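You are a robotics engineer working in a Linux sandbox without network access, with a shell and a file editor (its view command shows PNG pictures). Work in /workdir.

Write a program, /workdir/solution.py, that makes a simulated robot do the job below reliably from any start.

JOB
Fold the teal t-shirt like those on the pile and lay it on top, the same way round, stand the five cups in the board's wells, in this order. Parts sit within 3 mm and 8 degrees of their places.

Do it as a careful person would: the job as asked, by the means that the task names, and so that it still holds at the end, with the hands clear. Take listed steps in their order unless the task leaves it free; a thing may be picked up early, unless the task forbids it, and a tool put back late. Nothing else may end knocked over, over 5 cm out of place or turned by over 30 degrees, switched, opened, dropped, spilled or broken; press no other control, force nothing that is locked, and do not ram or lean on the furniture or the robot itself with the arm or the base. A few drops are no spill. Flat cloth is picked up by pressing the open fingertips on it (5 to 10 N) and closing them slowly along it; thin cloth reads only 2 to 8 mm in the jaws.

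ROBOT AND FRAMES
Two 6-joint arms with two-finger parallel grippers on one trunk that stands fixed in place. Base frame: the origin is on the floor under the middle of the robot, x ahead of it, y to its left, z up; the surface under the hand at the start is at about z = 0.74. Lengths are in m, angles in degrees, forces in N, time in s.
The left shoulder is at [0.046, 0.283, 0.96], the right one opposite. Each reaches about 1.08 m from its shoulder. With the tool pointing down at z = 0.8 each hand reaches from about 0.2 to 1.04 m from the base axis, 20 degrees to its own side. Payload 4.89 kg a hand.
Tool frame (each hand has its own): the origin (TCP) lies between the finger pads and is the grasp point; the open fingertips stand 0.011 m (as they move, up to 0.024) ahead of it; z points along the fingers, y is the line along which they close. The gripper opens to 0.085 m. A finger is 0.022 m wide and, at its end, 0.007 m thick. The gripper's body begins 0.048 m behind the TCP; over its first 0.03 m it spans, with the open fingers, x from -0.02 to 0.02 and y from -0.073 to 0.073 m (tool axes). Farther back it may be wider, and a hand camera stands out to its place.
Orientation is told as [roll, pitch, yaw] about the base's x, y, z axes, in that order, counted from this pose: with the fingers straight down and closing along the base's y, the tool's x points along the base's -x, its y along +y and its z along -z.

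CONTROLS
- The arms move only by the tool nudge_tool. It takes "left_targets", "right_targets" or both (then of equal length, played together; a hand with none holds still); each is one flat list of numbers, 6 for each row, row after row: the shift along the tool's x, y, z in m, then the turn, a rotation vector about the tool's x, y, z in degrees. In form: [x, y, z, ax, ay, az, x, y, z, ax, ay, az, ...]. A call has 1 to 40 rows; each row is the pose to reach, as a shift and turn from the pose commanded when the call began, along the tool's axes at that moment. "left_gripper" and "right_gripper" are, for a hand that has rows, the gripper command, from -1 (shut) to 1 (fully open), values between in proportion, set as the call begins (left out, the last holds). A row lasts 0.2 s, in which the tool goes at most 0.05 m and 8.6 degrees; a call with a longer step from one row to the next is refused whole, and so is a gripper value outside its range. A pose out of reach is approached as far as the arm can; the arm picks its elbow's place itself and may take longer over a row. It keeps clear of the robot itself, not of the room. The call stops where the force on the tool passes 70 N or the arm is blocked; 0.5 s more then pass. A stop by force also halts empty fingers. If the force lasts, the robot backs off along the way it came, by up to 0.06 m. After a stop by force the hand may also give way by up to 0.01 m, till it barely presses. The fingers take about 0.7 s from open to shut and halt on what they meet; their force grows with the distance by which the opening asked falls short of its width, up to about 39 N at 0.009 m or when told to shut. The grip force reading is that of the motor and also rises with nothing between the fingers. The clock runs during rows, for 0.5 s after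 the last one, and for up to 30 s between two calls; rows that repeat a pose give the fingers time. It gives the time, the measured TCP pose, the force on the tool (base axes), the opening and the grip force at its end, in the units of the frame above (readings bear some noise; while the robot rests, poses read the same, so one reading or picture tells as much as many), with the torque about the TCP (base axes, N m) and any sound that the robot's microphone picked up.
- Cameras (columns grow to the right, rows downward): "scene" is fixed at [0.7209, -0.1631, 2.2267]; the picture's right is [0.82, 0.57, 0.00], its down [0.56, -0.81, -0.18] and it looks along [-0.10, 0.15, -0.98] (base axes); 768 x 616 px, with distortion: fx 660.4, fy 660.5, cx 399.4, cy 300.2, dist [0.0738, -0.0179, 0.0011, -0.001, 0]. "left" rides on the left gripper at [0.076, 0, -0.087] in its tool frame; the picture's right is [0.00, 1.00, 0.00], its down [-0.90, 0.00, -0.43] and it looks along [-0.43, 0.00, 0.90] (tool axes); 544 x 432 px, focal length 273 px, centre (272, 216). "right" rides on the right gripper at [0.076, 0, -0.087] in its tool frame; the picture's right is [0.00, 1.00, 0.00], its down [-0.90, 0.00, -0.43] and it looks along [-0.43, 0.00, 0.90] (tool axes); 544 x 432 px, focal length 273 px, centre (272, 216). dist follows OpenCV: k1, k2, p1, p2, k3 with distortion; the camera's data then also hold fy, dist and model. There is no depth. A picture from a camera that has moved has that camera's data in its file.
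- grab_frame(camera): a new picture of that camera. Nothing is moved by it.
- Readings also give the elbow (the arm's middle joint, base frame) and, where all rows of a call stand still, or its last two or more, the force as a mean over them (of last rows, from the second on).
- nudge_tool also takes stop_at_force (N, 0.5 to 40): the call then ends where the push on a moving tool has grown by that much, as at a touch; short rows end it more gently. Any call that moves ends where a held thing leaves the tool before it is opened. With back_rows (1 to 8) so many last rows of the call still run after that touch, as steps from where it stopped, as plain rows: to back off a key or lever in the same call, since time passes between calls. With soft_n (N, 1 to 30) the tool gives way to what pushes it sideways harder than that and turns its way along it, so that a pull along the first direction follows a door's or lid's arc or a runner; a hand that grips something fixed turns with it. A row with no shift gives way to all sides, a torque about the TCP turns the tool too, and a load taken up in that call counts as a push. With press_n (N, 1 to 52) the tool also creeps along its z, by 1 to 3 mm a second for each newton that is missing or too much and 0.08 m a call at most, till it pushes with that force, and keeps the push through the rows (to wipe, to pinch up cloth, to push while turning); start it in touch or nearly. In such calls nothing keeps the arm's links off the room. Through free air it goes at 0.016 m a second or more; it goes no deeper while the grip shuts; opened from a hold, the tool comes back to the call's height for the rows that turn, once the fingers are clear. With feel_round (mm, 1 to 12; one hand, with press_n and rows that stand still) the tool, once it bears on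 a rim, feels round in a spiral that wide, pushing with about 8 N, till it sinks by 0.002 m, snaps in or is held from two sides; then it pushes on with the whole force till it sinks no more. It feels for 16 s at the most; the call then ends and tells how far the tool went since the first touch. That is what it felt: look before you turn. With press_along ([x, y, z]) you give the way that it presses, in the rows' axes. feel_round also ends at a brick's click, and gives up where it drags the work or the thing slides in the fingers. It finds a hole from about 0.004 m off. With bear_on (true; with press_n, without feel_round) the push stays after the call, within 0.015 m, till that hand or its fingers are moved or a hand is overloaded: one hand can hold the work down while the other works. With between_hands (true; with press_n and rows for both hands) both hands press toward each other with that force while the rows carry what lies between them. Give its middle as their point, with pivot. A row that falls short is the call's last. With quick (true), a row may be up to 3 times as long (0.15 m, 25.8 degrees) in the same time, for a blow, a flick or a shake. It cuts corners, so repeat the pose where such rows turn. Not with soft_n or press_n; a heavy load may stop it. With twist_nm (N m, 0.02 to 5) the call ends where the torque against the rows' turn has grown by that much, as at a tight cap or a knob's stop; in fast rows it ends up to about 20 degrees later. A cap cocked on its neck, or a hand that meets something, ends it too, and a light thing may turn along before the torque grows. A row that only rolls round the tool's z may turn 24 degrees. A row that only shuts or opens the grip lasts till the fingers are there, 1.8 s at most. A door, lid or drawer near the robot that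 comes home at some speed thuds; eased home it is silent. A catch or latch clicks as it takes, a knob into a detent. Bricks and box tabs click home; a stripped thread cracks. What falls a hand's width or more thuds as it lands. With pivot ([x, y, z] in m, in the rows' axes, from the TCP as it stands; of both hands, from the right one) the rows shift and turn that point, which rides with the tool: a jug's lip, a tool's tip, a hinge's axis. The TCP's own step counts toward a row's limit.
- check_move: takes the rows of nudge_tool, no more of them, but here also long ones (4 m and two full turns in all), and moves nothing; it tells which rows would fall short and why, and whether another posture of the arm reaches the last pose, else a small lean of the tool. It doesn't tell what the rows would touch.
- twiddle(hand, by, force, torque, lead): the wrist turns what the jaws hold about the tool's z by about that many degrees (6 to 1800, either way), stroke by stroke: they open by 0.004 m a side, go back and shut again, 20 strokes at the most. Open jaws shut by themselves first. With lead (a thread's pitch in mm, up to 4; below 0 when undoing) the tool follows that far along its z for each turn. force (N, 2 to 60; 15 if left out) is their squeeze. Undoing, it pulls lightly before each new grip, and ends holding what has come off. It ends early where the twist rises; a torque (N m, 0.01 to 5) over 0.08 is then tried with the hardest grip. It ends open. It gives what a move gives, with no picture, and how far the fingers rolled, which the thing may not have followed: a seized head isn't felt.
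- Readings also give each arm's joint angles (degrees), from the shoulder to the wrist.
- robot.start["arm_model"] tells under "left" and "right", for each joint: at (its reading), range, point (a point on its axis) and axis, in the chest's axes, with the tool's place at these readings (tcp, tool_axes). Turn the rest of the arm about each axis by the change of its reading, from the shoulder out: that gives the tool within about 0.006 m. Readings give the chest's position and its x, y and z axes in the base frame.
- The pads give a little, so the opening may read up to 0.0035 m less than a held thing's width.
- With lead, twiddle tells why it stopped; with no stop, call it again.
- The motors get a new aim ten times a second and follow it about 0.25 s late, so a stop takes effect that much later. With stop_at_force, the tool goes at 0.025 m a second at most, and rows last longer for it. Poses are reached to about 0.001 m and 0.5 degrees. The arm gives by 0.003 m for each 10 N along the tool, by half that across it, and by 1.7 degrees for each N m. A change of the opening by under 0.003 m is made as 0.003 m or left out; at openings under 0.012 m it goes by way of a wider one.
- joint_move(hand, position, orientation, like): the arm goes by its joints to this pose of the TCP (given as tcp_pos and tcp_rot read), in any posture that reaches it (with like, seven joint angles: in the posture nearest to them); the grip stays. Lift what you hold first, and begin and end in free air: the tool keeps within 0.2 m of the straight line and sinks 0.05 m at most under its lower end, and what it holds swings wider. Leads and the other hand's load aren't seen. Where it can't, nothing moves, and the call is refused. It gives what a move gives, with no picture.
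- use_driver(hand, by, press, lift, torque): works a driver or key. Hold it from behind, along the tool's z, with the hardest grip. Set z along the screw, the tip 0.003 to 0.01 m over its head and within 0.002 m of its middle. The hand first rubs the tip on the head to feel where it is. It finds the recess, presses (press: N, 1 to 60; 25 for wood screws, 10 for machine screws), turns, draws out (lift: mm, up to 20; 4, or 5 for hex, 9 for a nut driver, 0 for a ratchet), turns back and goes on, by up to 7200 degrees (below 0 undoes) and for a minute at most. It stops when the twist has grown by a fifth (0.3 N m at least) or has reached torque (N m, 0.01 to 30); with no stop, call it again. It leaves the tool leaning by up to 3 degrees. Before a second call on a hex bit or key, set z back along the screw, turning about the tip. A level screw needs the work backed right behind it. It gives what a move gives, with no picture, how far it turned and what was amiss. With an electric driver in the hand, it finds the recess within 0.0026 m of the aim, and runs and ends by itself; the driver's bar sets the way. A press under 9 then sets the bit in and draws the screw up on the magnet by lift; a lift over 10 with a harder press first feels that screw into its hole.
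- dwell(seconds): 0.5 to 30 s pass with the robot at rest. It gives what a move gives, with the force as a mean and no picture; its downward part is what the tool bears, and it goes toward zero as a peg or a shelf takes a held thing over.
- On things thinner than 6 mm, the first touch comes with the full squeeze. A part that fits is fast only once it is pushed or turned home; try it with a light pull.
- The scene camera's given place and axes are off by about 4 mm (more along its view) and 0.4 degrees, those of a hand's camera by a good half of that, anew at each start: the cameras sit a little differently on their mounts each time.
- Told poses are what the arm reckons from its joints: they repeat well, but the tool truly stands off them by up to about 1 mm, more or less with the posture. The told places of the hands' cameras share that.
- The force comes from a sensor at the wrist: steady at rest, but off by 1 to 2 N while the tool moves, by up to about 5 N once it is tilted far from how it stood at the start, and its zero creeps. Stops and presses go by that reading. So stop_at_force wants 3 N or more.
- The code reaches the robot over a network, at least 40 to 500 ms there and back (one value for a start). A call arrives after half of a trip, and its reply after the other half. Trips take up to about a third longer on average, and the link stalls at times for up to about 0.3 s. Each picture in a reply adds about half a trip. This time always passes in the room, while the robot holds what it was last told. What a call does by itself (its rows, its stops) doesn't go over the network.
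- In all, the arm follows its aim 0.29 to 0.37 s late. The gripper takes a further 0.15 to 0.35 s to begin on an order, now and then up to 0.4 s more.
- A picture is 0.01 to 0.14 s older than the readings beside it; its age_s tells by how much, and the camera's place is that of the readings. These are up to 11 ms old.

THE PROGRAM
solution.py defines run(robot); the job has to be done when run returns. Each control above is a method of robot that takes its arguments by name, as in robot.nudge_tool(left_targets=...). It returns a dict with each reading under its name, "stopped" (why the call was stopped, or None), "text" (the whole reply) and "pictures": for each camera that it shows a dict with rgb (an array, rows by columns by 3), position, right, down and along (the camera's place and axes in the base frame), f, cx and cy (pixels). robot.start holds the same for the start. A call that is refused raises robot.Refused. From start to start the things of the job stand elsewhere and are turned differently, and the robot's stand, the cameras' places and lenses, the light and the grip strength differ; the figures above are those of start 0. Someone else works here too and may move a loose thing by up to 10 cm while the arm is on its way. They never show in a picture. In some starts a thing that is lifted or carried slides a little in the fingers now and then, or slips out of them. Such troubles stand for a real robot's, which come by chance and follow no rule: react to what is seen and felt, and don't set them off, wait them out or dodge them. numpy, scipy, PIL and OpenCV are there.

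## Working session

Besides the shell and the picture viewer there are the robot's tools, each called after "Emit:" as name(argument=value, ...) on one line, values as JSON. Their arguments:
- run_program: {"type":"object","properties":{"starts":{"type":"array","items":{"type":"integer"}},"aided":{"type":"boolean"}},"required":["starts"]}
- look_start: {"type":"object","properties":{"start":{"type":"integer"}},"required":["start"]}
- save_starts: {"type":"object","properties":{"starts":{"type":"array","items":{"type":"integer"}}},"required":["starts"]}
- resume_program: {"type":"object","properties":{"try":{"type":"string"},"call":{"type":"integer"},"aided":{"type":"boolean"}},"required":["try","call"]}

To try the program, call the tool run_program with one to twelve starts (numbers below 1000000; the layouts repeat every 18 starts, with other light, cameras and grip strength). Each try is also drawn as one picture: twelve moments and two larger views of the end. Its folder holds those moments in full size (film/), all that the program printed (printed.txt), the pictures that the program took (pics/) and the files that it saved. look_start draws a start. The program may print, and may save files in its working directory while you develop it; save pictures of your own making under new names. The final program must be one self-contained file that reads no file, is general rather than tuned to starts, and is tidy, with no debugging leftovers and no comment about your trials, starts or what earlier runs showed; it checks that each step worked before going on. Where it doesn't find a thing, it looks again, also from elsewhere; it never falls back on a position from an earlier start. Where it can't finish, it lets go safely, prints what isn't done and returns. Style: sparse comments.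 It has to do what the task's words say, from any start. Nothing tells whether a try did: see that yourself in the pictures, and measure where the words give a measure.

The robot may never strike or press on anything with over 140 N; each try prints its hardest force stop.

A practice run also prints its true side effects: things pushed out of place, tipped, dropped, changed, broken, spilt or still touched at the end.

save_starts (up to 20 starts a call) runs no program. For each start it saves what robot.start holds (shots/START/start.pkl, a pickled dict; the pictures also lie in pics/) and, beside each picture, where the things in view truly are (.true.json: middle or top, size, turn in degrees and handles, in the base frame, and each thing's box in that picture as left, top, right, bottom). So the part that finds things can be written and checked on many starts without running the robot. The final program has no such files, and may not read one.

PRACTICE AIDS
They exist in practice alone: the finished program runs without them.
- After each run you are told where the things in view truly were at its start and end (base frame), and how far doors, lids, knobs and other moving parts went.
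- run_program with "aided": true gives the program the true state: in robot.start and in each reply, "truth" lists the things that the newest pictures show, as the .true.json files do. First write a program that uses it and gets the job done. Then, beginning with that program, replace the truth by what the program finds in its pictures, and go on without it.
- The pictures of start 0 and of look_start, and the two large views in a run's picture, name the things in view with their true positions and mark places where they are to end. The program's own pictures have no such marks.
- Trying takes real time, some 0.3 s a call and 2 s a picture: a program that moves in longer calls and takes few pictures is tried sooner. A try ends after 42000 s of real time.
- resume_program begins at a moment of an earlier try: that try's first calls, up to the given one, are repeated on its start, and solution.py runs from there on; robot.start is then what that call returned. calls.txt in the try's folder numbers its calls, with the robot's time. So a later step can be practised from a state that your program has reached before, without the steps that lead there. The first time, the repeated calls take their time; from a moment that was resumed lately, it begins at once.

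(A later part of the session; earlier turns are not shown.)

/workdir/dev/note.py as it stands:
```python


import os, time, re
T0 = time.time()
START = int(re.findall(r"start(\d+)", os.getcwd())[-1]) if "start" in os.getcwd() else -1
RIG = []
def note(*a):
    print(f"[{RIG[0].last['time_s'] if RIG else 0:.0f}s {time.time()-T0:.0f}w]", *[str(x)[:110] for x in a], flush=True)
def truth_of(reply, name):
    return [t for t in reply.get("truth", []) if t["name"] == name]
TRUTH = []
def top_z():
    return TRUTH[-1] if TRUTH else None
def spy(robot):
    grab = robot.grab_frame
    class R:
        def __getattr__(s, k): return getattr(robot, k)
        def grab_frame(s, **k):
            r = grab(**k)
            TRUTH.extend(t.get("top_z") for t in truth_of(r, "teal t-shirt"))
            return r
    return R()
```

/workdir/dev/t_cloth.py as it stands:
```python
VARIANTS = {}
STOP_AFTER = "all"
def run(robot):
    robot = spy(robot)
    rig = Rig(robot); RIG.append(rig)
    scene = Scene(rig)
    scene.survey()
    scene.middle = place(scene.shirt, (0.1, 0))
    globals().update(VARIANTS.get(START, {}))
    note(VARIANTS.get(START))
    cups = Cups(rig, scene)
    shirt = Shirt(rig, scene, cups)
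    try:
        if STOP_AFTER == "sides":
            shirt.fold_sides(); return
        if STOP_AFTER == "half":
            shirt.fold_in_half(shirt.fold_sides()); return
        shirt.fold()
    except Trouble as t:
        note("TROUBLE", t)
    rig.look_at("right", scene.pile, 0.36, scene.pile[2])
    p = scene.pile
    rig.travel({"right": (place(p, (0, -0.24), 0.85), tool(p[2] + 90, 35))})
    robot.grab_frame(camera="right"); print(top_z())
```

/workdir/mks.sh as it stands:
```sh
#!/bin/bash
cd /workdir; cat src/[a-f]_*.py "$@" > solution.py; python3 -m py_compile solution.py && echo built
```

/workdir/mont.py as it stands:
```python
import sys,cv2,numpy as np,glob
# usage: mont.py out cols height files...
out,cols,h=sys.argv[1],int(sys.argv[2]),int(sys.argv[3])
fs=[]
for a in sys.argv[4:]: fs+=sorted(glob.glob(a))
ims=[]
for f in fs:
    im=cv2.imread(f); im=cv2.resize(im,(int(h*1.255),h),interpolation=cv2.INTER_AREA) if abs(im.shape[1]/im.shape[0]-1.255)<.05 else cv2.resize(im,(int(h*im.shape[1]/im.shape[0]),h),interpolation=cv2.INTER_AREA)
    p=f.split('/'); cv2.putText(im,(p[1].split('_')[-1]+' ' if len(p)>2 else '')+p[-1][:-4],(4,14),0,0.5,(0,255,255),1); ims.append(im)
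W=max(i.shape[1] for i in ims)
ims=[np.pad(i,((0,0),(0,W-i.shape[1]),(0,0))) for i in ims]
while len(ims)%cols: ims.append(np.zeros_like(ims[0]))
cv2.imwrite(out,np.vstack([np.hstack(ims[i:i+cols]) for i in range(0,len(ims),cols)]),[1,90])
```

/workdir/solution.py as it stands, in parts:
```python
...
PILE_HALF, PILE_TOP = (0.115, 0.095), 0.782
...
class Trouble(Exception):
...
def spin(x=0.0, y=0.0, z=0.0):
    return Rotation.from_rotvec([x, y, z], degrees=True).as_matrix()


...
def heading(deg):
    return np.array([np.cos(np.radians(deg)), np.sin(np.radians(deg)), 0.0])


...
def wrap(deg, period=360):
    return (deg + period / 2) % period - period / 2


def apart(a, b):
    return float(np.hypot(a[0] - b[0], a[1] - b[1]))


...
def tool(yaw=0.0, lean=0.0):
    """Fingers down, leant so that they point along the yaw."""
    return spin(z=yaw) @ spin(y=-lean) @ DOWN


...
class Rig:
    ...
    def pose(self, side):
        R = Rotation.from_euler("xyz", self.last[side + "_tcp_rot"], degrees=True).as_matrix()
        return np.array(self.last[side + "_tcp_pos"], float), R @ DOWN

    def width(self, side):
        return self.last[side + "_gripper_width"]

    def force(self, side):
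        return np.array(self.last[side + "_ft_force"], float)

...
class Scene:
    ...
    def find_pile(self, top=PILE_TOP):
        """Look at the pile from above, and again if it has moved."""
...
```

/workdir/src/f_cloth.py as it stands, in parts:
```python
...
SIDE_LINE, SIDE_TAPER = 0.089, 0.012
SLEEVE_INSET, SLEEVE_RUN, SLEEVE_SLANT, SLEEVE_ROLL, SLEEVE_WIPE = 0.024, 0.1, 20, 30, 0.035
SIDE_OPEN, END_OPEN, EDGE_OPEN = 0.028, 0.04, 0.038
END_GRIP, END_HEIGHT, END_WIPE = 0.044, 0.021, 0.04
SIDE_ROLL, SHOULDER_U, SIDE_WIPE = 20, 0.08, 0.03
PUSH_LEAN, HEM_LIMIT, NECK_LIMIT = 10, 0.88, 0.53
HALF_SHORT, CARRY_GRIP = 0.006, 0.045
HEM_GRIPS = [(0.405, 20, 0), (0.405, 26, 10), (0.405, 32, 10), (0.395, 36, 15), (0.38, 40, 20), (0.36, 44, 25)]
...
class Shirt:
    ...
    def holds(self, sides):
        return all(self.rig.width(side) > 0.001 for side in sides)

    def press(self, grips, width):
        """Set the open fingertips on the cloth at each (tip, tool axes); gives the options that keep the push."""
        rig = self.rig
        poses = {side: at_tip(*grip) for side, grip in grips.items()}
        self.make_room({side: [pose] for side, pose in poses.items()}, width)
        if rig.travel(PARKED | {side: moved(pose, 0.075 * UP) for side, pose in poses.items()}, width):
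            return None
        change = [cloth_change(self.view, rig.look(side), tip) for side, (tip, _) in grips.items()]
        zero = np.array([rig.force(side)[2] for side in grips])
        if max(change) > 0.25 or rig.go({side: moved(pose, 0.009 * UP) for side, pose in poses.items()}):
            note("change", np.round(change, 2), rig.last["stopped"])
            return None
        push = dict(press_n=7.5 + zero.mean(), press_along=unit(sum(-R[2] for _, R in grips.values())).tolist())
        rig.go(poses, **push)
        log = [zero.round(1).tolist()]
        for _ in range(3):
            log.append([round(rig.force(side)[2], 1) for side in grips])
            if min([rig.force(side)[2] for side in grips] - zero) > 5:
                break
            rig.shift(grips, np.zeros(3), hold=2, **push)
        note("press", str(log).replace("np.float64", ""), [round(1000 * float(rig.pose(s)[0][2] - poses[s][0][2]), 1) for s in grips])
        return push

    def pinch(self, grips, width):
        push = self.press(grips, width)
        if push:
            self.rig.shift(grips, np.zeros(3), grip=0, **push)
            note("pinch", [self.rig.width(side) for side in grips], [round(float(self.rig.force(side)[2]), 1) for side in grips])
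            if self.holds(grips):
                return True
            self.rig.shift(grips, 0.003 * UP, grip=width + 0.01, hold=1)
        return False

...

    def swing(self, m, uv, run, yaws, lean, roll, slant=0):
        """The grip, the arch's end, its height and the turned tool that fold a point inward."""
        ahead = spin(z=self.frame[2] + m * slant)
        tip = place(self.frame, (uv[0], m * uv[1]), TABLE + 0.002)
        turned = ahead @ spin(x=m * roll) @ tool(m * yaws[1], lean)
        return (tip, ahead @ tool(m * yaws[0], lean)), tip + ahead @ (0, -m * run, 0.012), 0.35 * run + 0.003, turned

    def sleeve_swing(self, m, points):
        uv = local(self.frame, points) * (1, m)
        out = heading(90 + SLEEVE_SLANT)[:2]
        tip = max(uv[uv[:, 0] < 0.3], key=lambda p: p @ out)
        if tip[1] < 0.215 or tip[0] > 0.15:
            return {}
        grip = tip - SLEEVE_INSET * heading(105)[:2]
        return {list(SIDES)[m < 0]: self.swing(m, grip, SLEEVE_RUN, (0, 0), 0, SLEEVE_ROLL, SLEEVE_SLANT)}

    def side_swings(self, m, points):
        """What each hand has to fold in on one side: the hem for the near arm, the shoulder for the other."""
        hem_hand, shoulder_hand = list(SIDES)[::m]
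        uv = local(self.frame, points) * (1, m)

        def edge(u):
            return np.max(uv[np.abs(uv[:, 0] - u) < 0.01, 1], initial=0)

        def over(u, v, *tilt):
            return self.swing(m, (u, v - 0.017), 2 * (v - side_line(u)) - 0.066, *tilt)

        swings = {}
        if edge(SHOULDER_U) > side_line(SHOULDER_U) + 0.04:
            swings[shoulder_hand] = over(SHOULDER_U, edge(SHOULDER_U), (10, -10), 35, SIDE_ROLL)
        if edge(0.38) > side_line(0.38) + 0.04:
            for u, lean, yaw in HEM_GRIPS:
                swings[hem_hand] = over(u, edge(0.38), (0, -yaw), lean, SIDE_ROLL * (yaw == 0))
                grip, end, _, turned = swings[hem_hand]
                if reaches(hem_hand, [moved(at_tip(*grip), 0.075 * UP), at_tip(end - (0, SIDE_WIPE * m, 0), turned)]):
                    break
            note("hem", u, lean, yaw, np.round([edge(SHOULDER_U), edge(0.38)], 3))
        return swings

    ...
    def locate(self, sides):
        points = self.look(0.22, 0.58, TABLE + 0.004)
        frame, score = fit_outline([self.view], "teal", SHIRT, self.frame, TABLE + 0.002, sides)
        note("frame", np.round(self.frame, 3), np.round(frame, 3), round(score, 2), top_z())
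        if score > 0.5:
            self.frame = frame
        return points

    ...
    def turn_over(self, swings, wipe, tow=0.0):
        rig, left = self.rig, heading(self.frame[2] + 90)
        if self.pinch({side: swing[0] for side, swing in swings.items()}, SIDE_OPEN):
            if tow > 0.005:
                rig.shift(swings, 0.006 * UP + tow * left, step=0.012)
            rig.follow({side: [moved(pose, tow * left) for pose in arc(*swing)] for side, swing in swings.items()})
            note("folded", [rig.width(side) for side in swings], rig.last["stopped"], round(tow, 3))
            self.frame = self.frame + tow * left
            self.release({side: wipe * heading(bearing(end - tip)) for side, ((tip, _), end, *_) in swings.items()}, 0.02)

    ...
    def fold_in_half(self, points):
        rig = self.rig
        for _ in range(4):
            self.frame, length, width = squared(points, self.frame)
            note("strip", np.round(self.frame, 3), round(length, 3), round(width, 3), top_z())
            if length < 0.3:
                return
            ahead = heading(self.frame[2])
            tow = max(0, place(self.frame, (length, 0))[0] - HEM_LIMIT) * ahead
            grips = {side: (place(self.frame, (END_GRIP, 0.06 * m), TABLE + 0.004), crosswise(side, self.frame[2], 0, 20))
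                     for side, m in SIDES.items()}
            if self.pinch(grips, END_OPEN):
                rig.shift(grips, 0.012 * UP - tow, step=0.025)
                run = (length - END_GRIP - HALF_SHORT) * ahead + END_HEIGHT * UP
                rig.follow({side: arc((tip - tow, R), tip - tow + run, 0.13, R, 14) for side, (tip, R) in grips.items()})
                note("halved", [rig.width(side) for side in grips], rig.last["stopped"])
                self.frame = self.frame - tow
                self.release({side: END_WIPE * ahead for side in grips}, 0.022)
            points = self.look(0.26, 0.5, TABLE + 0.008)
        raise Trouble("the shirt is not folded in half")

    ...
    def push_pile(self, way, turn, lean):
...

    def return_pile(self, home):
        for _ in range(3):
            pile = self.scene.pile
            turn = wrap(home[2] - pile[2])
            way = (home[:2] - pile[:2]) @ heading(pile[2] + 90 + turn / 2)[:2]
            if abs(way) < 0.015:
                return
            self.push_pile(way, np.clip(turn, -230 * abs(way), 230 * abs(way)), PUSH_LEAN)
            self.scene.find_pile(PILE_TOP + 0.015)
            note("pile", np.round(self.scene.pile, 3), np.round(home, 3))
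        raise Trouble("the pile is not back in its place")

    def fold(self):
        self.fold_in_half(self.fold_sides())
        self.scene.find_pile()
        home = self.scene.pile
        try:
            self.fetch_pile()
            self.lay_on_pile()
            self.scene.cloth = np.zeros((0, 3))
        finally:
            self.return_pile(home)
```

View /workdir/v/a.jpg

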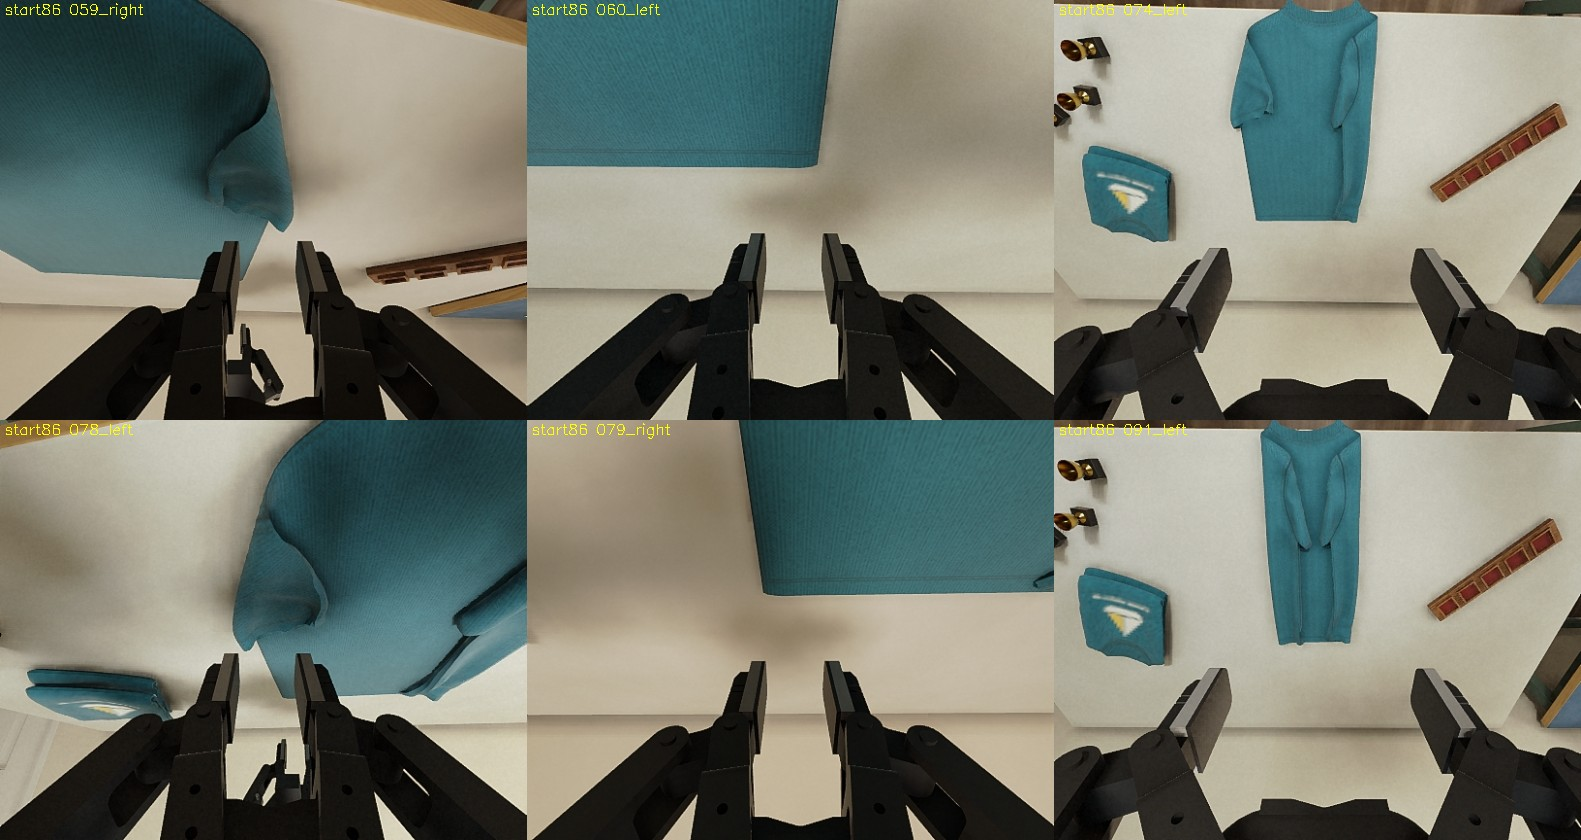

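```bash
cd /workdir && grep -n "run = (length" -B3 -A3 runs/020_start57/solution.py | cut -c1-170; python3 - <<'EOF'
s=open('src/f_cloth.py').read()
s=s.replace('''SLEEVE_INSET, SLEEVE_RUN, SLEEVE_SLANT, SLEEVE_ROLL, SLEEVE_WIPE = 0.024, 0.1, 20, 30, 0.035''','''SLEEVE_INSET, SLEEVE_RUN, SLEEVE_SLANT, SLEEVE_WIPE = 0.024, 0.1, 20, 0.045''')
s=s.replace("SIDE_ROLL, SHOULDER_U, SIDE_WIPE = 20, 0.08, 0.03","SHOULDER_U, SIDE_WIPE = 0.08, 0.03")
s=s.replace("HALF_SHORT, CARRY_GRIP = 0.006, 0.045","HALF_LONGER, CARRY_GRIP, END_V = 0.014, 0.045, 0.06")
s=s.replace("yaws, lean, roll, slant=0","yaws, lean, slant=0").replace("turned = ahead @ spin(x=m * roll) @ tool(m * yaws[1], lean)","turned = ahead @ tool(m * yaws[1], lean)")
s=s.replace("(0, 0), 0, SLEEVE_ROLL, SLEEVE_SLANT","(0, 0), 0, SLEEVE_SLANT").replace("(10, -10), 35, SIDE_ROLL)","(10, -10), 35)").replace("lean, SIDE_ROLL * (yaw == 0))","lean)")
s=s.replace("run = (length - END_GRIP - HALF_SHORT) * ahead","run = (length + HALF_LONGER - 2 * END_GRIP - END_OPEN / 2) * ahead").replace("(END_GRIP, 0.06 * m)","(END_GRIP, END_V * m)")
a=s.index("    def return_pile"); b=s.index("    def fold(self)")
s=s[:a]+'''    def return_pile(self, home):
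        for near in (0.012, 0.025, 0.025):
            pile = self.scene.pile
            turn = wrap(home[2] - pile[2])
            way = (home[:2] - pile[:2]) @ heading(pile[2] + 90 + turn / 2)[:2]
            if abs(way) < near:
                return
            self.push_pile(way, np.clip(turn, -230 * abs(way), 230 * abs(way)), PUSH_LEAN)
            self.scene.find_pile(PILE_TOP + 0.015)
            note("pile", np.round(self.scene.pile, 3), np.round(home, 3))
        if apart(self.scene.pile, home) > 0.04:
            raise Trouble("the pile is not back in its place")

'''+s[b:]
s=s.replace('''        note("press", str(log).replace("np.float64", ""), [round(1000 * float(rig.pose(s)[0][2] - poses[s][0][2]), 1) for s in grips])\n''','')
s=s.replace('''        log = [zero.round(1).tolist()]\n''','').replace('''            log.append([round(rig.force(side)[2], 1) for side in grips])\n''','')
s=s.replace('''            note("hem", u, lean, yaw, np.round([edge(SHOULDER_U), edge(0.38)], 3))\n''','')
s=s.replace('''            note("pinch", [self.rig.width(side) for side in grips], [round(float(self.rig.force(side)[2]), 1) for side in grips])
            if self.holds(grips):
                return True
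''','''            if self.holds(grips):
                return True
            note("MISSED", [self.rig.width(side) for side in grips], [round(float(self.rig.force(side)[2]), 1) for side in grips])
''')
s=s.replace('''note("frame", np.round(self.frame, 3), np.round(frame, 3), round(score, 2), top_z())''','''note("f", round(score, 2), top_z())''')
s=s.replace('''            note("folded", [rig.width(side) for side in swings], rig.last["stopped"], round(tow, 3))\n''','''            if not self.holds(swings) or rig.last["stopped"]: note("LOST", [rig.width(side) for side in swings], rig.last["stopped"])\n''')
open('src/f_cloth.py','w').write(s)
EOF
cat > dev/var.py <<'EOF'
for s in (72, 79): VARIANTS[s] = dict()
for s in (73, 80): VARIANTS[s] = dict(END_GRIP=0.028, END_OPEN=0.03, END_HEIGHT=0.015, END_WIPE=0.045)
for s in (76, 81): VARIANTS[s] = dict(END_GRIP=0.02, END_OPEN=0.028, END_HEIGHT=0.015, END_WIPE=0.04, END_V=0.066)
for s in (83, 89): VARIANTS[s] = dict(END_GRIP=0.034, END_OPEN=0.036, END_HEIGHT=0.015, END_WIPE=0.06, END_V=0.066)
EOF
./mks.sh dev/note.py dev/t_cloth.py dev/var.py
```

```text
989-                     for side, m in SIDES.items()}
990-            if self.pinch(grips, END_OPEN):
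991-                rig.shift(grips, 0.012 * UP - tow, step=0.025)
992:                run = (length - 0.044 - HALF_SHORT) * ahead + 0.025 * UP
993-                rig.follow({side: arc((tip - tow, R), tip - tow + run, 0.13, R, 14) for side, (tip, R) in grips.items()})
994-                note("halved", [rig.width(side) for side in grips], rig.last["stopped"])
995-                self.frame = self.frame - tow
built
```

Emit:
run_program(starts=[72,79,73,80,76,81,83,89], aided=true)

```text
start 72: the program ran to its end; ended at 179 s after 117 calls; force stops 0; side effects: none; picture: runs/023_start72/film.png
truly, at the start (base frame, m): teal t-shirt middle [0.734, 0.05, 0.742], its own corners (two of the hem, then the upper outer ends) [[0.966, 0.216, 0.742], [0.965, -0.117, 0.742], [0.619, -0.203, 0.743], [0.619, 0.302, 0.743]], the middle of its top edge [0.531, 0.05, 0.742], 100% lying open; prize board middle [0.689, 0.433, 0.75], turned -73.0 degrees; prize cup middle [0.635, -0.308, 0.771], turned -105.0 degrees; prize cup middle [0.553, -0.217, 0.771], turned 48.0 degrees; prize cup middle [0.674, -0.387, 0.771], turned 13.0 degrees; prize cup middle [0.52, -0.391, 0.771], turned -89.0 degrees; prize cup middle [0.644, -0.486, 0.771], turned -74.0 degrees
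truly, at the end (base frame, m): teal t-shirt middle [0.854, -0.245, 0.795], its own corners (two of the hem, then the upper outer ends) [[0.929, -0.191, 0.792], [0.925, -0.256, 0.789], [0.888, -0.22, 0.788], [0.856, -0.219, 0.808]], the middle of its top edge [0.965, -0.23, 0.783], 29% lying open; prize board middle [0.689, 0.433, 0.75], turned -73.0 degrees; prize cup middle [0.635, -0.308, 0.771], turned -105.0 degrees; prize cup middle [0.553, -0.217, 0.771], turned 48.0 degrees; prize cup middle [0.644, -0.389, 0.771], turned 90.0 degrees; prize cup middle [0.52, -0.391, 0.771], turned -89.0 degrees; prize cup middle [0.644, -0.486, 0.771], turned -74.0 degrees; folded teal t-shirt middle [0.87, -0.241, 0.771], turned -78.0 degrees; folded teal t-shirt middle [0.866, -0.248, 0.75], turned -80.0 degrees
[5s 8w] {}
[10s 11w] f 0.68 0.748
[32s 191w] f 0.6 0.77
[54s 303w] f 0.5 0.769
[72s 407w] f 0.6 0.773
[97s 562w] f 0.52 0.775
[97s 562w] strip [0.52 0.06 1.02] 0.434 0.187 0.775
[113s 692w] halved [0.0049, 0.0053] None
[120s 792w] strip [0.687 0.065 1.565] 0.202 0.189 0.796
[150s 823w] package [0.686 0.065 1.483] 0.201 0.187
[168s 1124w] laid [0.0057, 0.0061] None
0.815

start 79: the program ran to its end; ended at 63 s after 38 calls; force stops 0; side effects: none; picture: runs/023_start79/film.png
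truly, at the start (base frame, m): teal t-shirt middle [0.834, 0.1, 0.742], its own corners (two of the hem, then the upper outer ends) [[1.066, 0.266, 0.742], [1.065, -0.067, 0.742], [0.719, -0.153, 0.743], [0.719, 0.352, 0.743]], the middle of its top edge [0.631, 0.1, 0.742], 100% lying open; prize board middle [0.853, 0.529, 0.75], turned 69.0 degrees; prize cup middle [0.701, -0.217, 0.771], turned -168.0 degrees; prize cup middle [0.623, -0.328, 0.771], turned -61.0 degrees; prize cup middle [0.726, -0.307, 0.771], turned -147.0 degrees; prize cup middle [0.68, -0.151, 0.771], turned 133.0 degrees; prize cup middle [0.646, -0.216, 0.771], turned -173.0 degrees; folded teal t-shirt middle [0.928, -0.238, 0.771], turned -89.0 degrees; folded teal t-shirt middle [0.923, -0.244, 0.75], turned -91.0 degrees
truly, at the end (base frame, m): teal t-shirt middle [0.784, 0.107, 0.743], its own corners (two of the hem, then the upper outer ends) [[1.014, 0.275, 0.742], [1.01, -0.058, 0.742], [0.684, -0.132, 0.742], [0.723, 0.236, 0.754]], the middle of its top edge [0.583, 0.112, 0.742], 98% lying open; prize board middle [0.853, 0.529, 0.75], turned 69.0 degrees; prize cup middle [0.701, -0.217, 0.771], turned -168.0 degrees; prize cup middle [0.623, -0.328, 0.771], turned -61.0 degrees; prize cup middle [0.726, -0.307, 0.771], turned -147.0 degrees; prize cup middle [0.68, -0.151, 0.771], turned 133.0 degrees; prize cup middle [0.646, -0.216, 0.771], turned -173.0 degrees; folded teal t-shirt middle [0.928, -0.238, 0.771], turned -89.0 degrees; folded teal t-shirt middle [0.923, -0.244, 0.75], turned -91.0 degrees
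[7s 14w] {}
[13s 17w] f 0.66 0.748
[29s 80w] f 0.54 0.758
[53s 235w] f 0.56 0.771
[53s 236w] TROUBLE there is no free place for a cup
0.771

start 73: the program ran to its end; ended at 57 s after 41 calls; force stops 0; side effects: none; picture: runs/023_start73/film.png
truly, at the start (base frame, m): teal t-shirt middle [0.684, 0.0, 0.742], its own corners (two of the hem, then the upper outer ends) [[0.916, 0.166, 0.742], [0.915, -0.167, 0.742], [0.569, -0.253, 0.743], [0.569, 0.252, 0.743]], the middle of its top edge [0.481, 0.0, 0.742], 100% lying open; prize board middle [0.714, 0.39, 0.75], turned -142.0 degrees; prize cup middle [0.494, -0.275, 0.771], turned -141.0 degrees; prize cup middle [0.628, -0.385, 0.771], turned 145.0 degrees; prize cup middle [0.54, -0.357, 0.771], turned -99.0 degrees; prize cup middle [0.583, -0.543, 0.771], turned -109.0 degrees; prize cup middle [0.547, -0.48, 0.771], turned -103.0 degrees; folded teal t-shirt middle [0.807, -0.363, 0.771], turned -77.0 degrees; folded teal t-shirt middle [0.803, -0.37, 0.75], turned -79.0 degrees
truly, at the end (base frame, m): teal t-shirt middle [0.678, 0.002, 0.744], its own corners (two of the hem, then the upper outer ends) [[0.903, 0.171, 0.742], [0.907, -0.161, 0.742], [0.616, -0.122, 0.753], [0.621, 0.118, 0.756]], the middle of its top edge [0.475, 0.002, 0.742], 94% lying open; prize board middle [0.714, 0.39, 0.75], turned -142.0 degrees; prize cup middle [0.494, -0.275, 0.771], turned -141.0 degrees; prize cup middle [0.628, -0.385, 0.771], turned 145.0 degrees; prize cup middle [0.54, -0.357, 0.771], turned -99.0 degrees; prize cup middle [0.583, -0.543, 0.771], turned -109.0 degrees; prize cup middle [0.547, -0.48, 0.771], turned -103.0 degrees; folded teal t-shirt middle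 [0.807, -0.363, 0.771], turned -77.0 degrees; folded teal t-shirt middle [0.803, -0.37, 0.75], turned -79.0 degrees
[6s 13w] {'END_GRIP': 0.028, 'END_OPEN': 0.03, 'END_HEIGHT': 0.015, 'END_WIPE': 0.045}
[12s 17w] f 0.54 0.748
[28s 126w] f 0.53 0.77
[51s 270w] f 0.41 0.77
[51s 270w] TROUBLE the pile is out of reach
0.77

start 80: the program ran to its end; ended at 234 s after 142 calls; force stops 0; side effects: none; picture: runs/023_start80/film.png
truly, at the start (base frame, m): teal t-shirt middle [0.784, 0.0, 0.742], its own corners (two of the hem, then the upper outer ends) [[1.016, 0.166, 0.742], [1.015, -0.167, 0.742], [0.669, -0.253, 0.743], [0.669, 0.252, 0.743]], the middle of its top edge [0.581, 0.0, 0.742], 100% lying open; prize board middle [0.725, 0.406, 0.75], turned -151.0 degrees; prize cup middle [0.584, -0.248, 0.771], turned -170.0 degrees; prize cup middle [0.698, -0.472, 0.771], turned -135.0 degrees; prize cup middle [0.58, -0.332, 0.771], turned -172.0 degrees; prize cup middle [0.682, -0.558, 0.771], turned -84.0 degrees; prize cup middle [0.602, -0.455, 0.771], turned -138.0 degrees; folded teal t-shirt middle [0.909, -0.338, 0.771], turned -77.0 degrees; folded teal t-shirt middle [0.905, -0.345, 0.75], turned -79.0 degrees
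truly, at the end (base frame, m): teal t-shirt middle [0.875, -0.338, 0.796], its own corners (two of the hem, then the upper outer ends) [[0.962, -0.294, 0.801], [0.963, -0.334, 0.808], [0.856, -0.414, 0.808], [0.884, -0.306, 0.808]], the middle of its top edge [0.98, -0.347, 0.793], 28% lying open; prize board middle [0.725, 0.406, 0.75], turned -151.0 degrees; prize cup middle [0.665, -0.305, 0.771], turned 180.0 degrees; prize cup middle [0.698, -0.472, 0.771], turned -135.0 degrees; prize cup middle [0.58, -0.332, 0.771], turned -172.0 degrees; prize cup middle [0.682, -0.558, 0.771], turned -84.0 degrees; prize cup middle [0.602, -0.455, 0.771], turned -138.0 degrees; folded teal t-shirt middle [0.901, -0.331, 0.771], turned -78.0 degrees; folded teal t-shirt middle [0.896, -0.333, 0.75], turned -80.0 degrees
[6s 12w] {'END_GRIP': 0.028, 'END_OPEN': 0.03, 'END_HEIGHT': 0.015, 'END_WIPE': 0.045}
[11s 15w] f 0.75 0.748
[22s 65w] f 0.7 0.748
[43s 217w] f 0.66 0.766
[90s 371w] f 0.61 0.766
[112s 537w] f 0.61 0.768
[133s 724w] f 0.53 0.769
[133s 724w] strip [0.521 0.006 0.439] 0.437 0.183 0.769
[151s 966w] halved [0.0023, 0.0023] None
[158s 1070w] strip [ 0.691  0.018 -4.124] 0.213 0.188 0.781
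[175s 1085w] pushed 0.09 5 0.06 None [ 0.88  -0.252 19.173]
[179s 1089w] pile [ 0.875 -0.251 24.106]
[181s 1091w] package [ 0.689  0.018 -3.979] 0.212 0.19
[200s 1400w] laid [0.0057, 0.0072] None
[222s 1549w] pushed -0.092 -10 0.06 None [ 0.905 -0.338 13.773]
[227s 1554w] pile [ 0.889 -0.326  9.704] [ 0.906 -0.338 13.773]
0.821

start 76: the program ran to its end; ended at 179 s after 102 calls; force stops 0; side effects: none; picture: runs/023_start76/film.png
truly, at the start (base frame, m): teal t-shirt middle [0.684, 0.15, 0.742], its own corners (two of the hem, then the upper outer ends) [[0.916, 0.316, 0.742], [0.915, -0.017, 0.742], [0.569, -0.103, 0.743], [0.569, 0.402, 0.743]], the middle of its top edge [0.481, 0.15, 0.742], 100% lying open; prize board middle [0.753, 0.46, 0.75], turned -82.0 degrees; prize cup middle [0.516, -0.112, 0.771], turned -128.0 degrees; prize cup middle [0.579, -0.151, 0.771], turned -104.0 degrees; prize cup middle [0.476, -0.253, 0.771], turned 55.0 degrees; prize cup middle [0.527, -0.358, 0.771], turned -125.0 degrees; prize cup middle [0.468, -0.182, 0.771], turned 82.0 degrees; folded teal t-shirt middle [0.803, -0.157, 0.771], turned -90.0 degrees; folded teal t-shirt middle [0.797, -0.163, 0.75], turned -93.0 degrees
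truly, at the end (base frame, m): teal t-shirt middle [0.78, -0.158, 0.796], its own corners (two of the hem, then the upper outer ends) [[0.863, -0.135, 0.799], [0.881, -0.193, 0.788], [0.775, -0.21, 0.808], [0.756, -0.095, 0.805]], the middle of its top edge [0.881, -0.151, 0.786], 27% lying open; prize board middle [0.753, 0.46, 0.75], turned -82.0 degrees; prize cup middle [0.516, -0.112, 0.771], turned -128.0 degrees; prize cup middle [0.579, -0.151, 0.771], turned -104.0 degrees; prize cup middle [0.476, -0.253, 0.771], turned 55.0 degrees; prize cup middle [0.527, -0.358, 0.771], turned -125.0 degrees; prize cup middle [0.468, -0.182, 0.771], turned 82.0 degrees; folded teal t-shirt middle [0.803, -0.157, 0.771], turned -90.0 degrees; folded teal t-shirt middle [0.797, -0.163, 0.75], turned -93.0 degrees
[7s 9w] {'END_GRIP': 0.02, 'END_OPEN': 0.028, 'END_HEIGHT': 0.015, 'END_WIPE': 0.04, 'END_V': 0.066}
[14s 13w] f 0.81 0.748
[38s 174w] f 0.66 0.77
[60s 293w] f 0.61 0.77
[83s 420w] f 0.73 0.771
[110s 584w] f 0.6 0.772
[110s 584w] strip [ 0.466  0.154 -0.226] 0.436 0.192 0.772
[130s 801w] halved [0.0027, 0.004] None
[138s 899w] strip [ 0.682  0.153 -0.493] 0.217 0.198 0.778
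[144s 904w] package [ 0.682  0.153 -0.351] 0.216 0.196
[166s 1236w] laid [0.0063, 0.0063] None
0.822

start 81: the program ran to its end; ended at 203 s after 108 calls; force stops 0; side effects: prize pile was pushed out of place; picture: runs/023_start81/film.png
truly, at the start (base frame, m): teal t-shirt middle [0.834, 0.0, 0.742], its own corners (two of the hem, then the upper outer ends) [[1.066, 0.166, 0.742], [1.065, -0.167, 0.742], [0.719, -0.253, 0.743], [0.719, 0.252, 0.743]], the middle of its top edge [0.631, 0.0, 0.742], 100% lying open; prize board middle [0.77, 0.364, 0.75], turned -82.0 degrees; prize cup middle [0.691, -0.348, 0.771], turned -95.0 degrees; prize cup middle [0.765, -0.346, 0.771], turned -140.0 degrees; prize cup middle [0.632, -0.304, 0.771], turned 161.0 degrees; prize cup middle [0.656, -0.508, 0.771], turned -165.0 degrees; prize cup middle [0.712, -0.452, 0.771], turned 139.0 degrees
truly, at the end (base frame, m): teal t-shirt middle [0.774, 0.04, 0.753], its own corners (two of the hem, then the upper outer ends) [[0.868, 0.076, 0.751], [0.867, 0.007, 0.75], [0.767, 0.017, 0.763], [0.751, 0.095, 0.766]], the middle of its top edge [0.888, 0.053, 0.746], 28% lying open; prize board middle [0.77, 0.364, 0.75], turned -82.0 degrees; prize cup middle [0.691, -0.348, 0.771], turned -95.0 degrees; prize cup middle [0.765, -0.346, 0.771], turned -140.0 degrees; prize cup middle [0.632, -0.304, 0.771], turned 161.0 degrees; prize cup middle [0.656, -0.508, 0.771], turned -165.0 degrees; prize cup middle [0.712, -0.452, 0.771], turned 139.0 degrees; folded teal t-shirt middle [1.008, -0.166, 0.771], turned -108.0 degrees; folded teal t-shirt middle [1.001, -0.17, 0.75], turned -111.0 degrees
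[7s 13w] {'END_GRIP': 0.02, 'END_OPEN': 0.028, 'END_HEIGHT': 0.015, 'END_WIPE': 0.04, 'END_V': 0.066}
[14s 17w] f 0.71 0.748
[28s 80w] f 0.66 0.748
[54s 262w] f 0.62 0.765
[81s 406w] f 0.59 0.767
[108s 567w] f 0.61 0.768
[136s 793w] f 0.52 0.774
[136s 793w] strip [0.57  0.027 2.44 ] 0.438 0.188 0.774
[158s 1064w] halved [0.0024, 0.0036] None
[166s 1163w] strip [0.677 0.033 2.333] 0.216 0.194 0.775
[189s 1184w] pushed 0.14 0 0.033 None [ 0.921 -0.183 28.128]
[195s 1190w] pile [  1.002  -0.165 -17.552]
[195s 1190w] TROUBLE the pile cannot be pushed
0.775

start 83: the program ran to its end; ended at 230 s after 142 calls; force stops 0; side effects: none; picture: runs/023_start83/film.png
truly, at the start (base frame, m): teal t-shirt middle [0.784, 0.15, 0.742], its own corners (two of the hem, then the upper outer ends) [[1.016, 0.316, 0.742], [1.015, -0.017, 0.742], [0.669, -0.103, 0.743], [0.669, 0.402, 0.743]], the middle of its top edge [0.581, 0.15, 0.742], 100% lying open; prize board middle [0.865, 0.461, 0.75], turned -93.0 degrees; prize cup middle [0.612, -0.347, 0.771], turned 14.0 degrees; prize cup middle [0.659, -0.251, 0.771], turned 86.0 degrees; prize cup middle [0.623, -0.085, 0.771], turned -12.0 degrees; prize cup middle [0.671, -0.383, 0.771], turned -135.0 degrees; prize cup middle [0.568, -0.124, 0.771], turned -5.0 degrees; folded teal t-shirt middle [0.823, -0.224, 0.771], turned -90.0 degrees; folded teal t-shirt middle [0.818, -0.23, 0.75], turned -93.0 degrees
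truly, at the end (base frame, m): teal t-shirt middle [0.801, -0.226, 0.795], its own corners (two of the hem, then the upper outer ends) [[0.897, -0.194, 0.792], [0.888, -0.283, 0.793], [0.8, -0.253, 0.803], [0.857, -0.219, 0.791]], the middle of its top edge [0.905, -0.219, 0.785], 29% lying open; prize board middle [0.865, 0.461, 0.75], turned -93.0 degrees; prize cup middle [0.612, -0.347, 0.771], turned 14.0 degrees; prize cup middle [0.659, -0.251, 0.771], turned 86.0 degrees; prize cup middle [0.605, -0.195, 0.771], turned 0.0 degrees; prize cup middle [0.671, -0.383, 0.771], turned -135.0 degrees; prize cup middle [0.568, -0.124, 0.771], turned -5.0 degrees; folded teal t-shirt middle [0.823, -0.224, 0.771], turned -90.0 degrees; folded teal t-shirt middle [0.818, -0.23, 0.75], turned -93.0 degrees
[6s 10w] {'END_GRIP': 0.034, 'END_OPEN': 0.036, 'END_HEIGHT': 0.015, 'END_WIPE': 0.06, 'END_V': 0.066}
[11s 13w] f 0.81 0.748
[26s 77w] f 0.72 0.765
[50s 239w] f 0.72 0.769
[98s 390w] f 0.61 0.772
[122s 553w] f 0.7 0.784
[146s 734w] f 0.53 0.784
[146s 734w] strip [0.524 0.15  0.292] 0.436 0.194 0.784
[163s 936w] halved [0.0028, 0.0031] None
[170s 1040w] strip [ 0.689  0.16  -2.861] 0.216 0.197 0.783
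[200s 1069w] package [ 0.688  0.16  -2.701] 0.216 0.195
[219s 1382w] laid [0.0071, 0.0068] None
0.818

start 89: the program ran to its end; ended at 64 s after 40 calls; force stops 0; side effects: none; picture: runs/023_start89/film.png
truly, at the start (base frame, m): teal t-shirt middle [0.679, -0.026, 0.742], its own corners (two of the hem, then the upper outer ends) [[0.911, 0.139, 0.742], [0.91, -0.194, 0.742], [0.563, -0.278, 0.743], [0.565, 0.227, 0.743]], the middle of its top edge [0.476, -0.025, 0.742], 100% lying open; prize board middle [0.585, 0.277, 0.75], turned -83.0 degrees; prize cup middle [0.612, -0.532, 0.771], turned 125.0 degrees; prize cup middle [0.616, -0.341, 0.771], turned 124.0 degrees; prize cup middle [0.515, -0.282, 0.771], turned -70.0 degrees; prize cup middle [0.482, -0.542, 0.771], turned -41.0 degrees; prize cup middle [0.507, -0.446, 0.771], turned -126.0 degrees; folded teal t-shirt middle [0.81, -0.392, 0.771], turned -81.0 degrees; folded teal t-shirt middle [0.805, -0.398, 0.75], turned -84.0 degrees
truly, at the end (base frame, m): teal t-shirt middle [0.673, -0.024, 0.744], its own corners (two of the hem, then the upper outer ends) [[0.9, 0.141, 0.742], [0.902, -0.191, 0.742], [0.614, -0.129, 0.759], [0.608, 0.101, 0.754]], the middle of its top edge [0.47, -0.026, 0.742], 94% lying open; prize board middle [0.585, 0.277, 0.75], turned -83.0 degrees; prize cup middle [0.612, -0.532, 0.771], turned 125.0 degrees; prize cup middle [0.616, -0.341, 0.771], turned 124.0 degrees; prize cup middle [0.515, -0.282, 0.771], turned -70.0 degrees; prize cup middle [0.482, -0.542, 0.771], turned -41.0 degrees; prize cup middle [0.507, -0.446, 0.771], turned -126.0 degrees; folded teal t-shirt middle [0.81, -0.392, 0.771], turned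 -81.0 degrees; folded teal t-shirt middle [0.805, -0.398, 0.75], turned -84.0 degrees
[8s 14w] {'END_GRIP': 0.034, 'END_OPEN': 0.036, 'END_HEIGHT': 0.015, 'END_WIPE': 0.06, 'END_V': 0.066}
[13s 18w] f 0.64 0.748
[34s 160w] f 0.49 0.767
[57s 307w] f 0.59 0.766
[57s 307w] TROUBLE the pile is out of reach
0.766
```

```bash
cd /workdir; H=270 N=2 python3 rep.py v/a.jpg runs/023_start72 runs/023_start80 runs/023_start76 runs/023_start83 runs/023_start81
```

```text
(no output)
```

View /workdir/v/a.jpg

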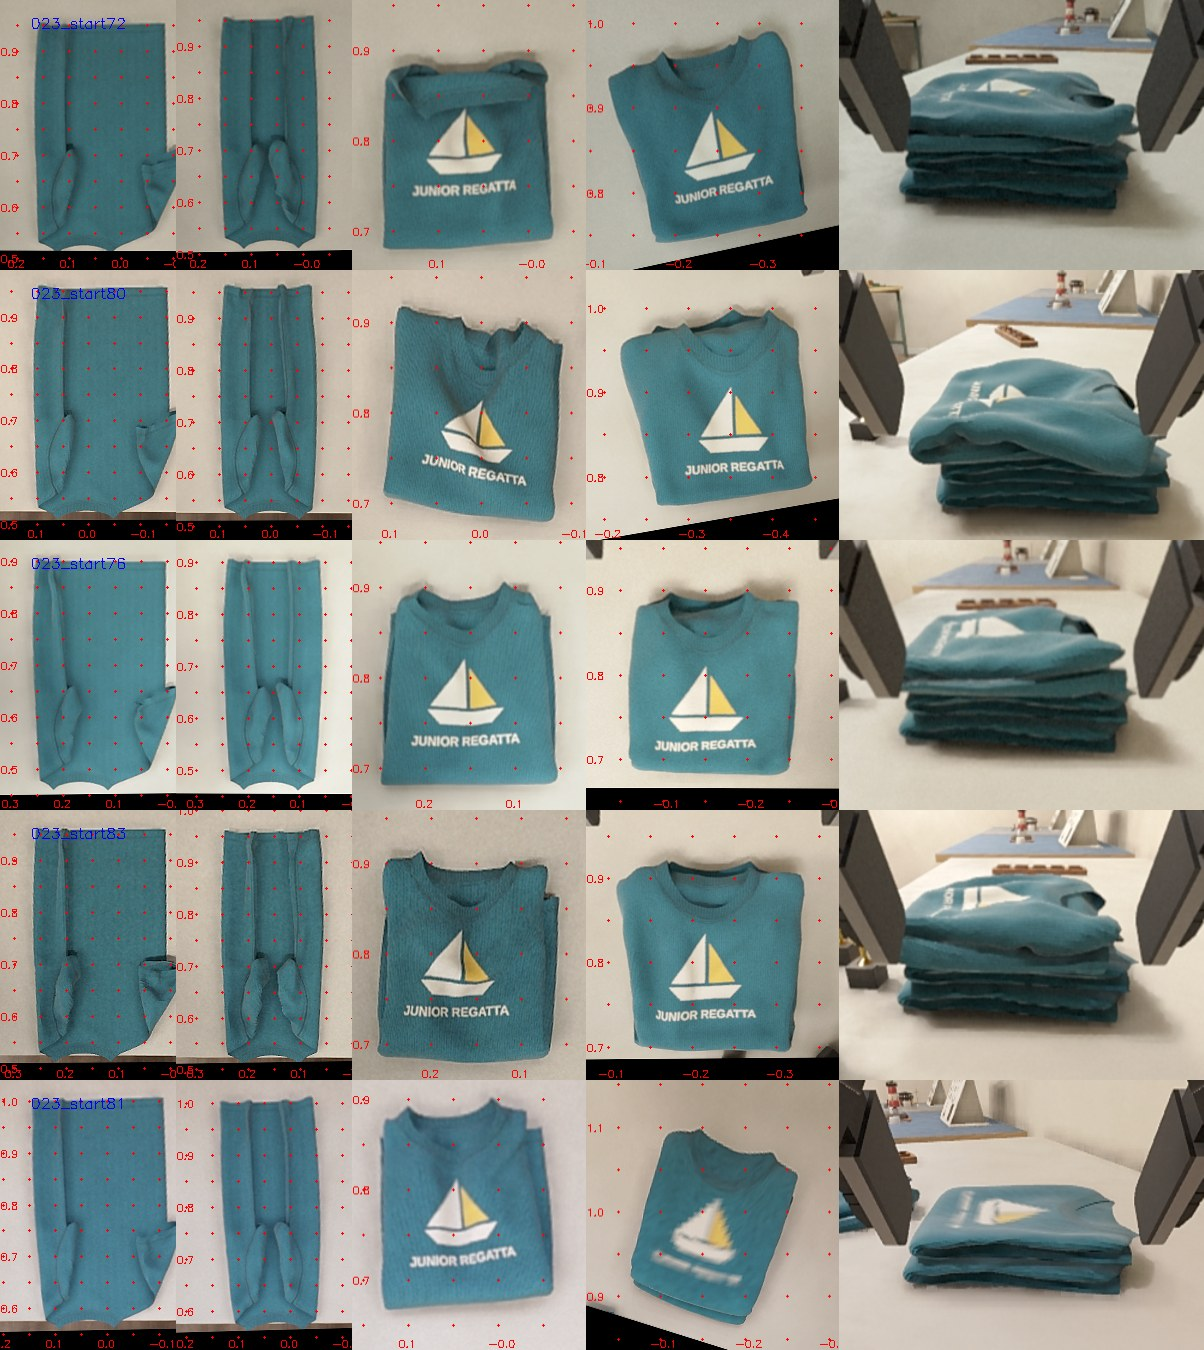

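```bash
cd /workdir && tail -16 runs/023_start81/calls.txt | tr '\n' ';'; ls runs/023_start81/film; cat t10.py; F=($(ls runs/023_start81/film/*.png | tail -3)); R=($(ls runs/023_start81/pics/*right.png | tail -4)); python3 mont.py v/a.jpg 3 400 ${F[0]} ${F[1]} ${R[0]}
```

```text
93 170.0 s grab_frame;94 172.6 s nudge_tool;95 174.0 s nudge_tool;96 178.7 s nudge_tool;97 187.7 s nudge_tool;98 188.9 s nudge_tool;99 190.6 s nudge_tool;100 192.8 s nudge_tool;101 193.2 s grab_frame;102 195.4 s nudge_tool;103 195.7 s grab_frame;104 197.7 s nudge_tool;105 198.0 s grab_frame;106 200.8 s nudge_tool;107 202.2 s nudge_tool;108 202.6 s grab_frame;00_0s.png
01_14s.png
02_31s.png
03_44s.png
04_64s.png
05_77s.png
06_96s.png
07_108s.png
08_132s.png
09_152s.png
10_188s.png
11_203s.png
from lay import layouts
import glob,time
for f in sorted(glob.glob('src/[a-f]_*.py')): exec(open(f).read())
for k,l in layouts().items():
    P=np.array([*l['pile'][:2],l['pile_az']]); t0=time.time()
    w,t=plan_push(P); Q=swung(P,w,t)
    sc=Scene(None); sc.pile=P; sc.shirt=np.array([*l['neck'][:2],0]); sc.board=np.array([*l['board'][:2],l['board_az']])
    sh=Shirt(None,sc,None)
    cups=[c[:2].round(2) for c,y in l['cups'] if min(outside(swung(P,w*x,t*x),PILE_HALF,c) for x in np.linspace(0,1,8))<.035] if w else []
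    lay=laying(Q); po=lay['left']+lay['right']
    c2=[c[:2].round(2) for c,y in l['cups'] if room(po,.022,c)<.004]
    print(k,round(w,2),round(t),Q.round(2),'tow',round(sh.tow(),3),cups,c2,w and (pushing(P,w,t,0)[1],pushing(Q,-w,-t,10)[1]),round(time.time()-t0,1))
```

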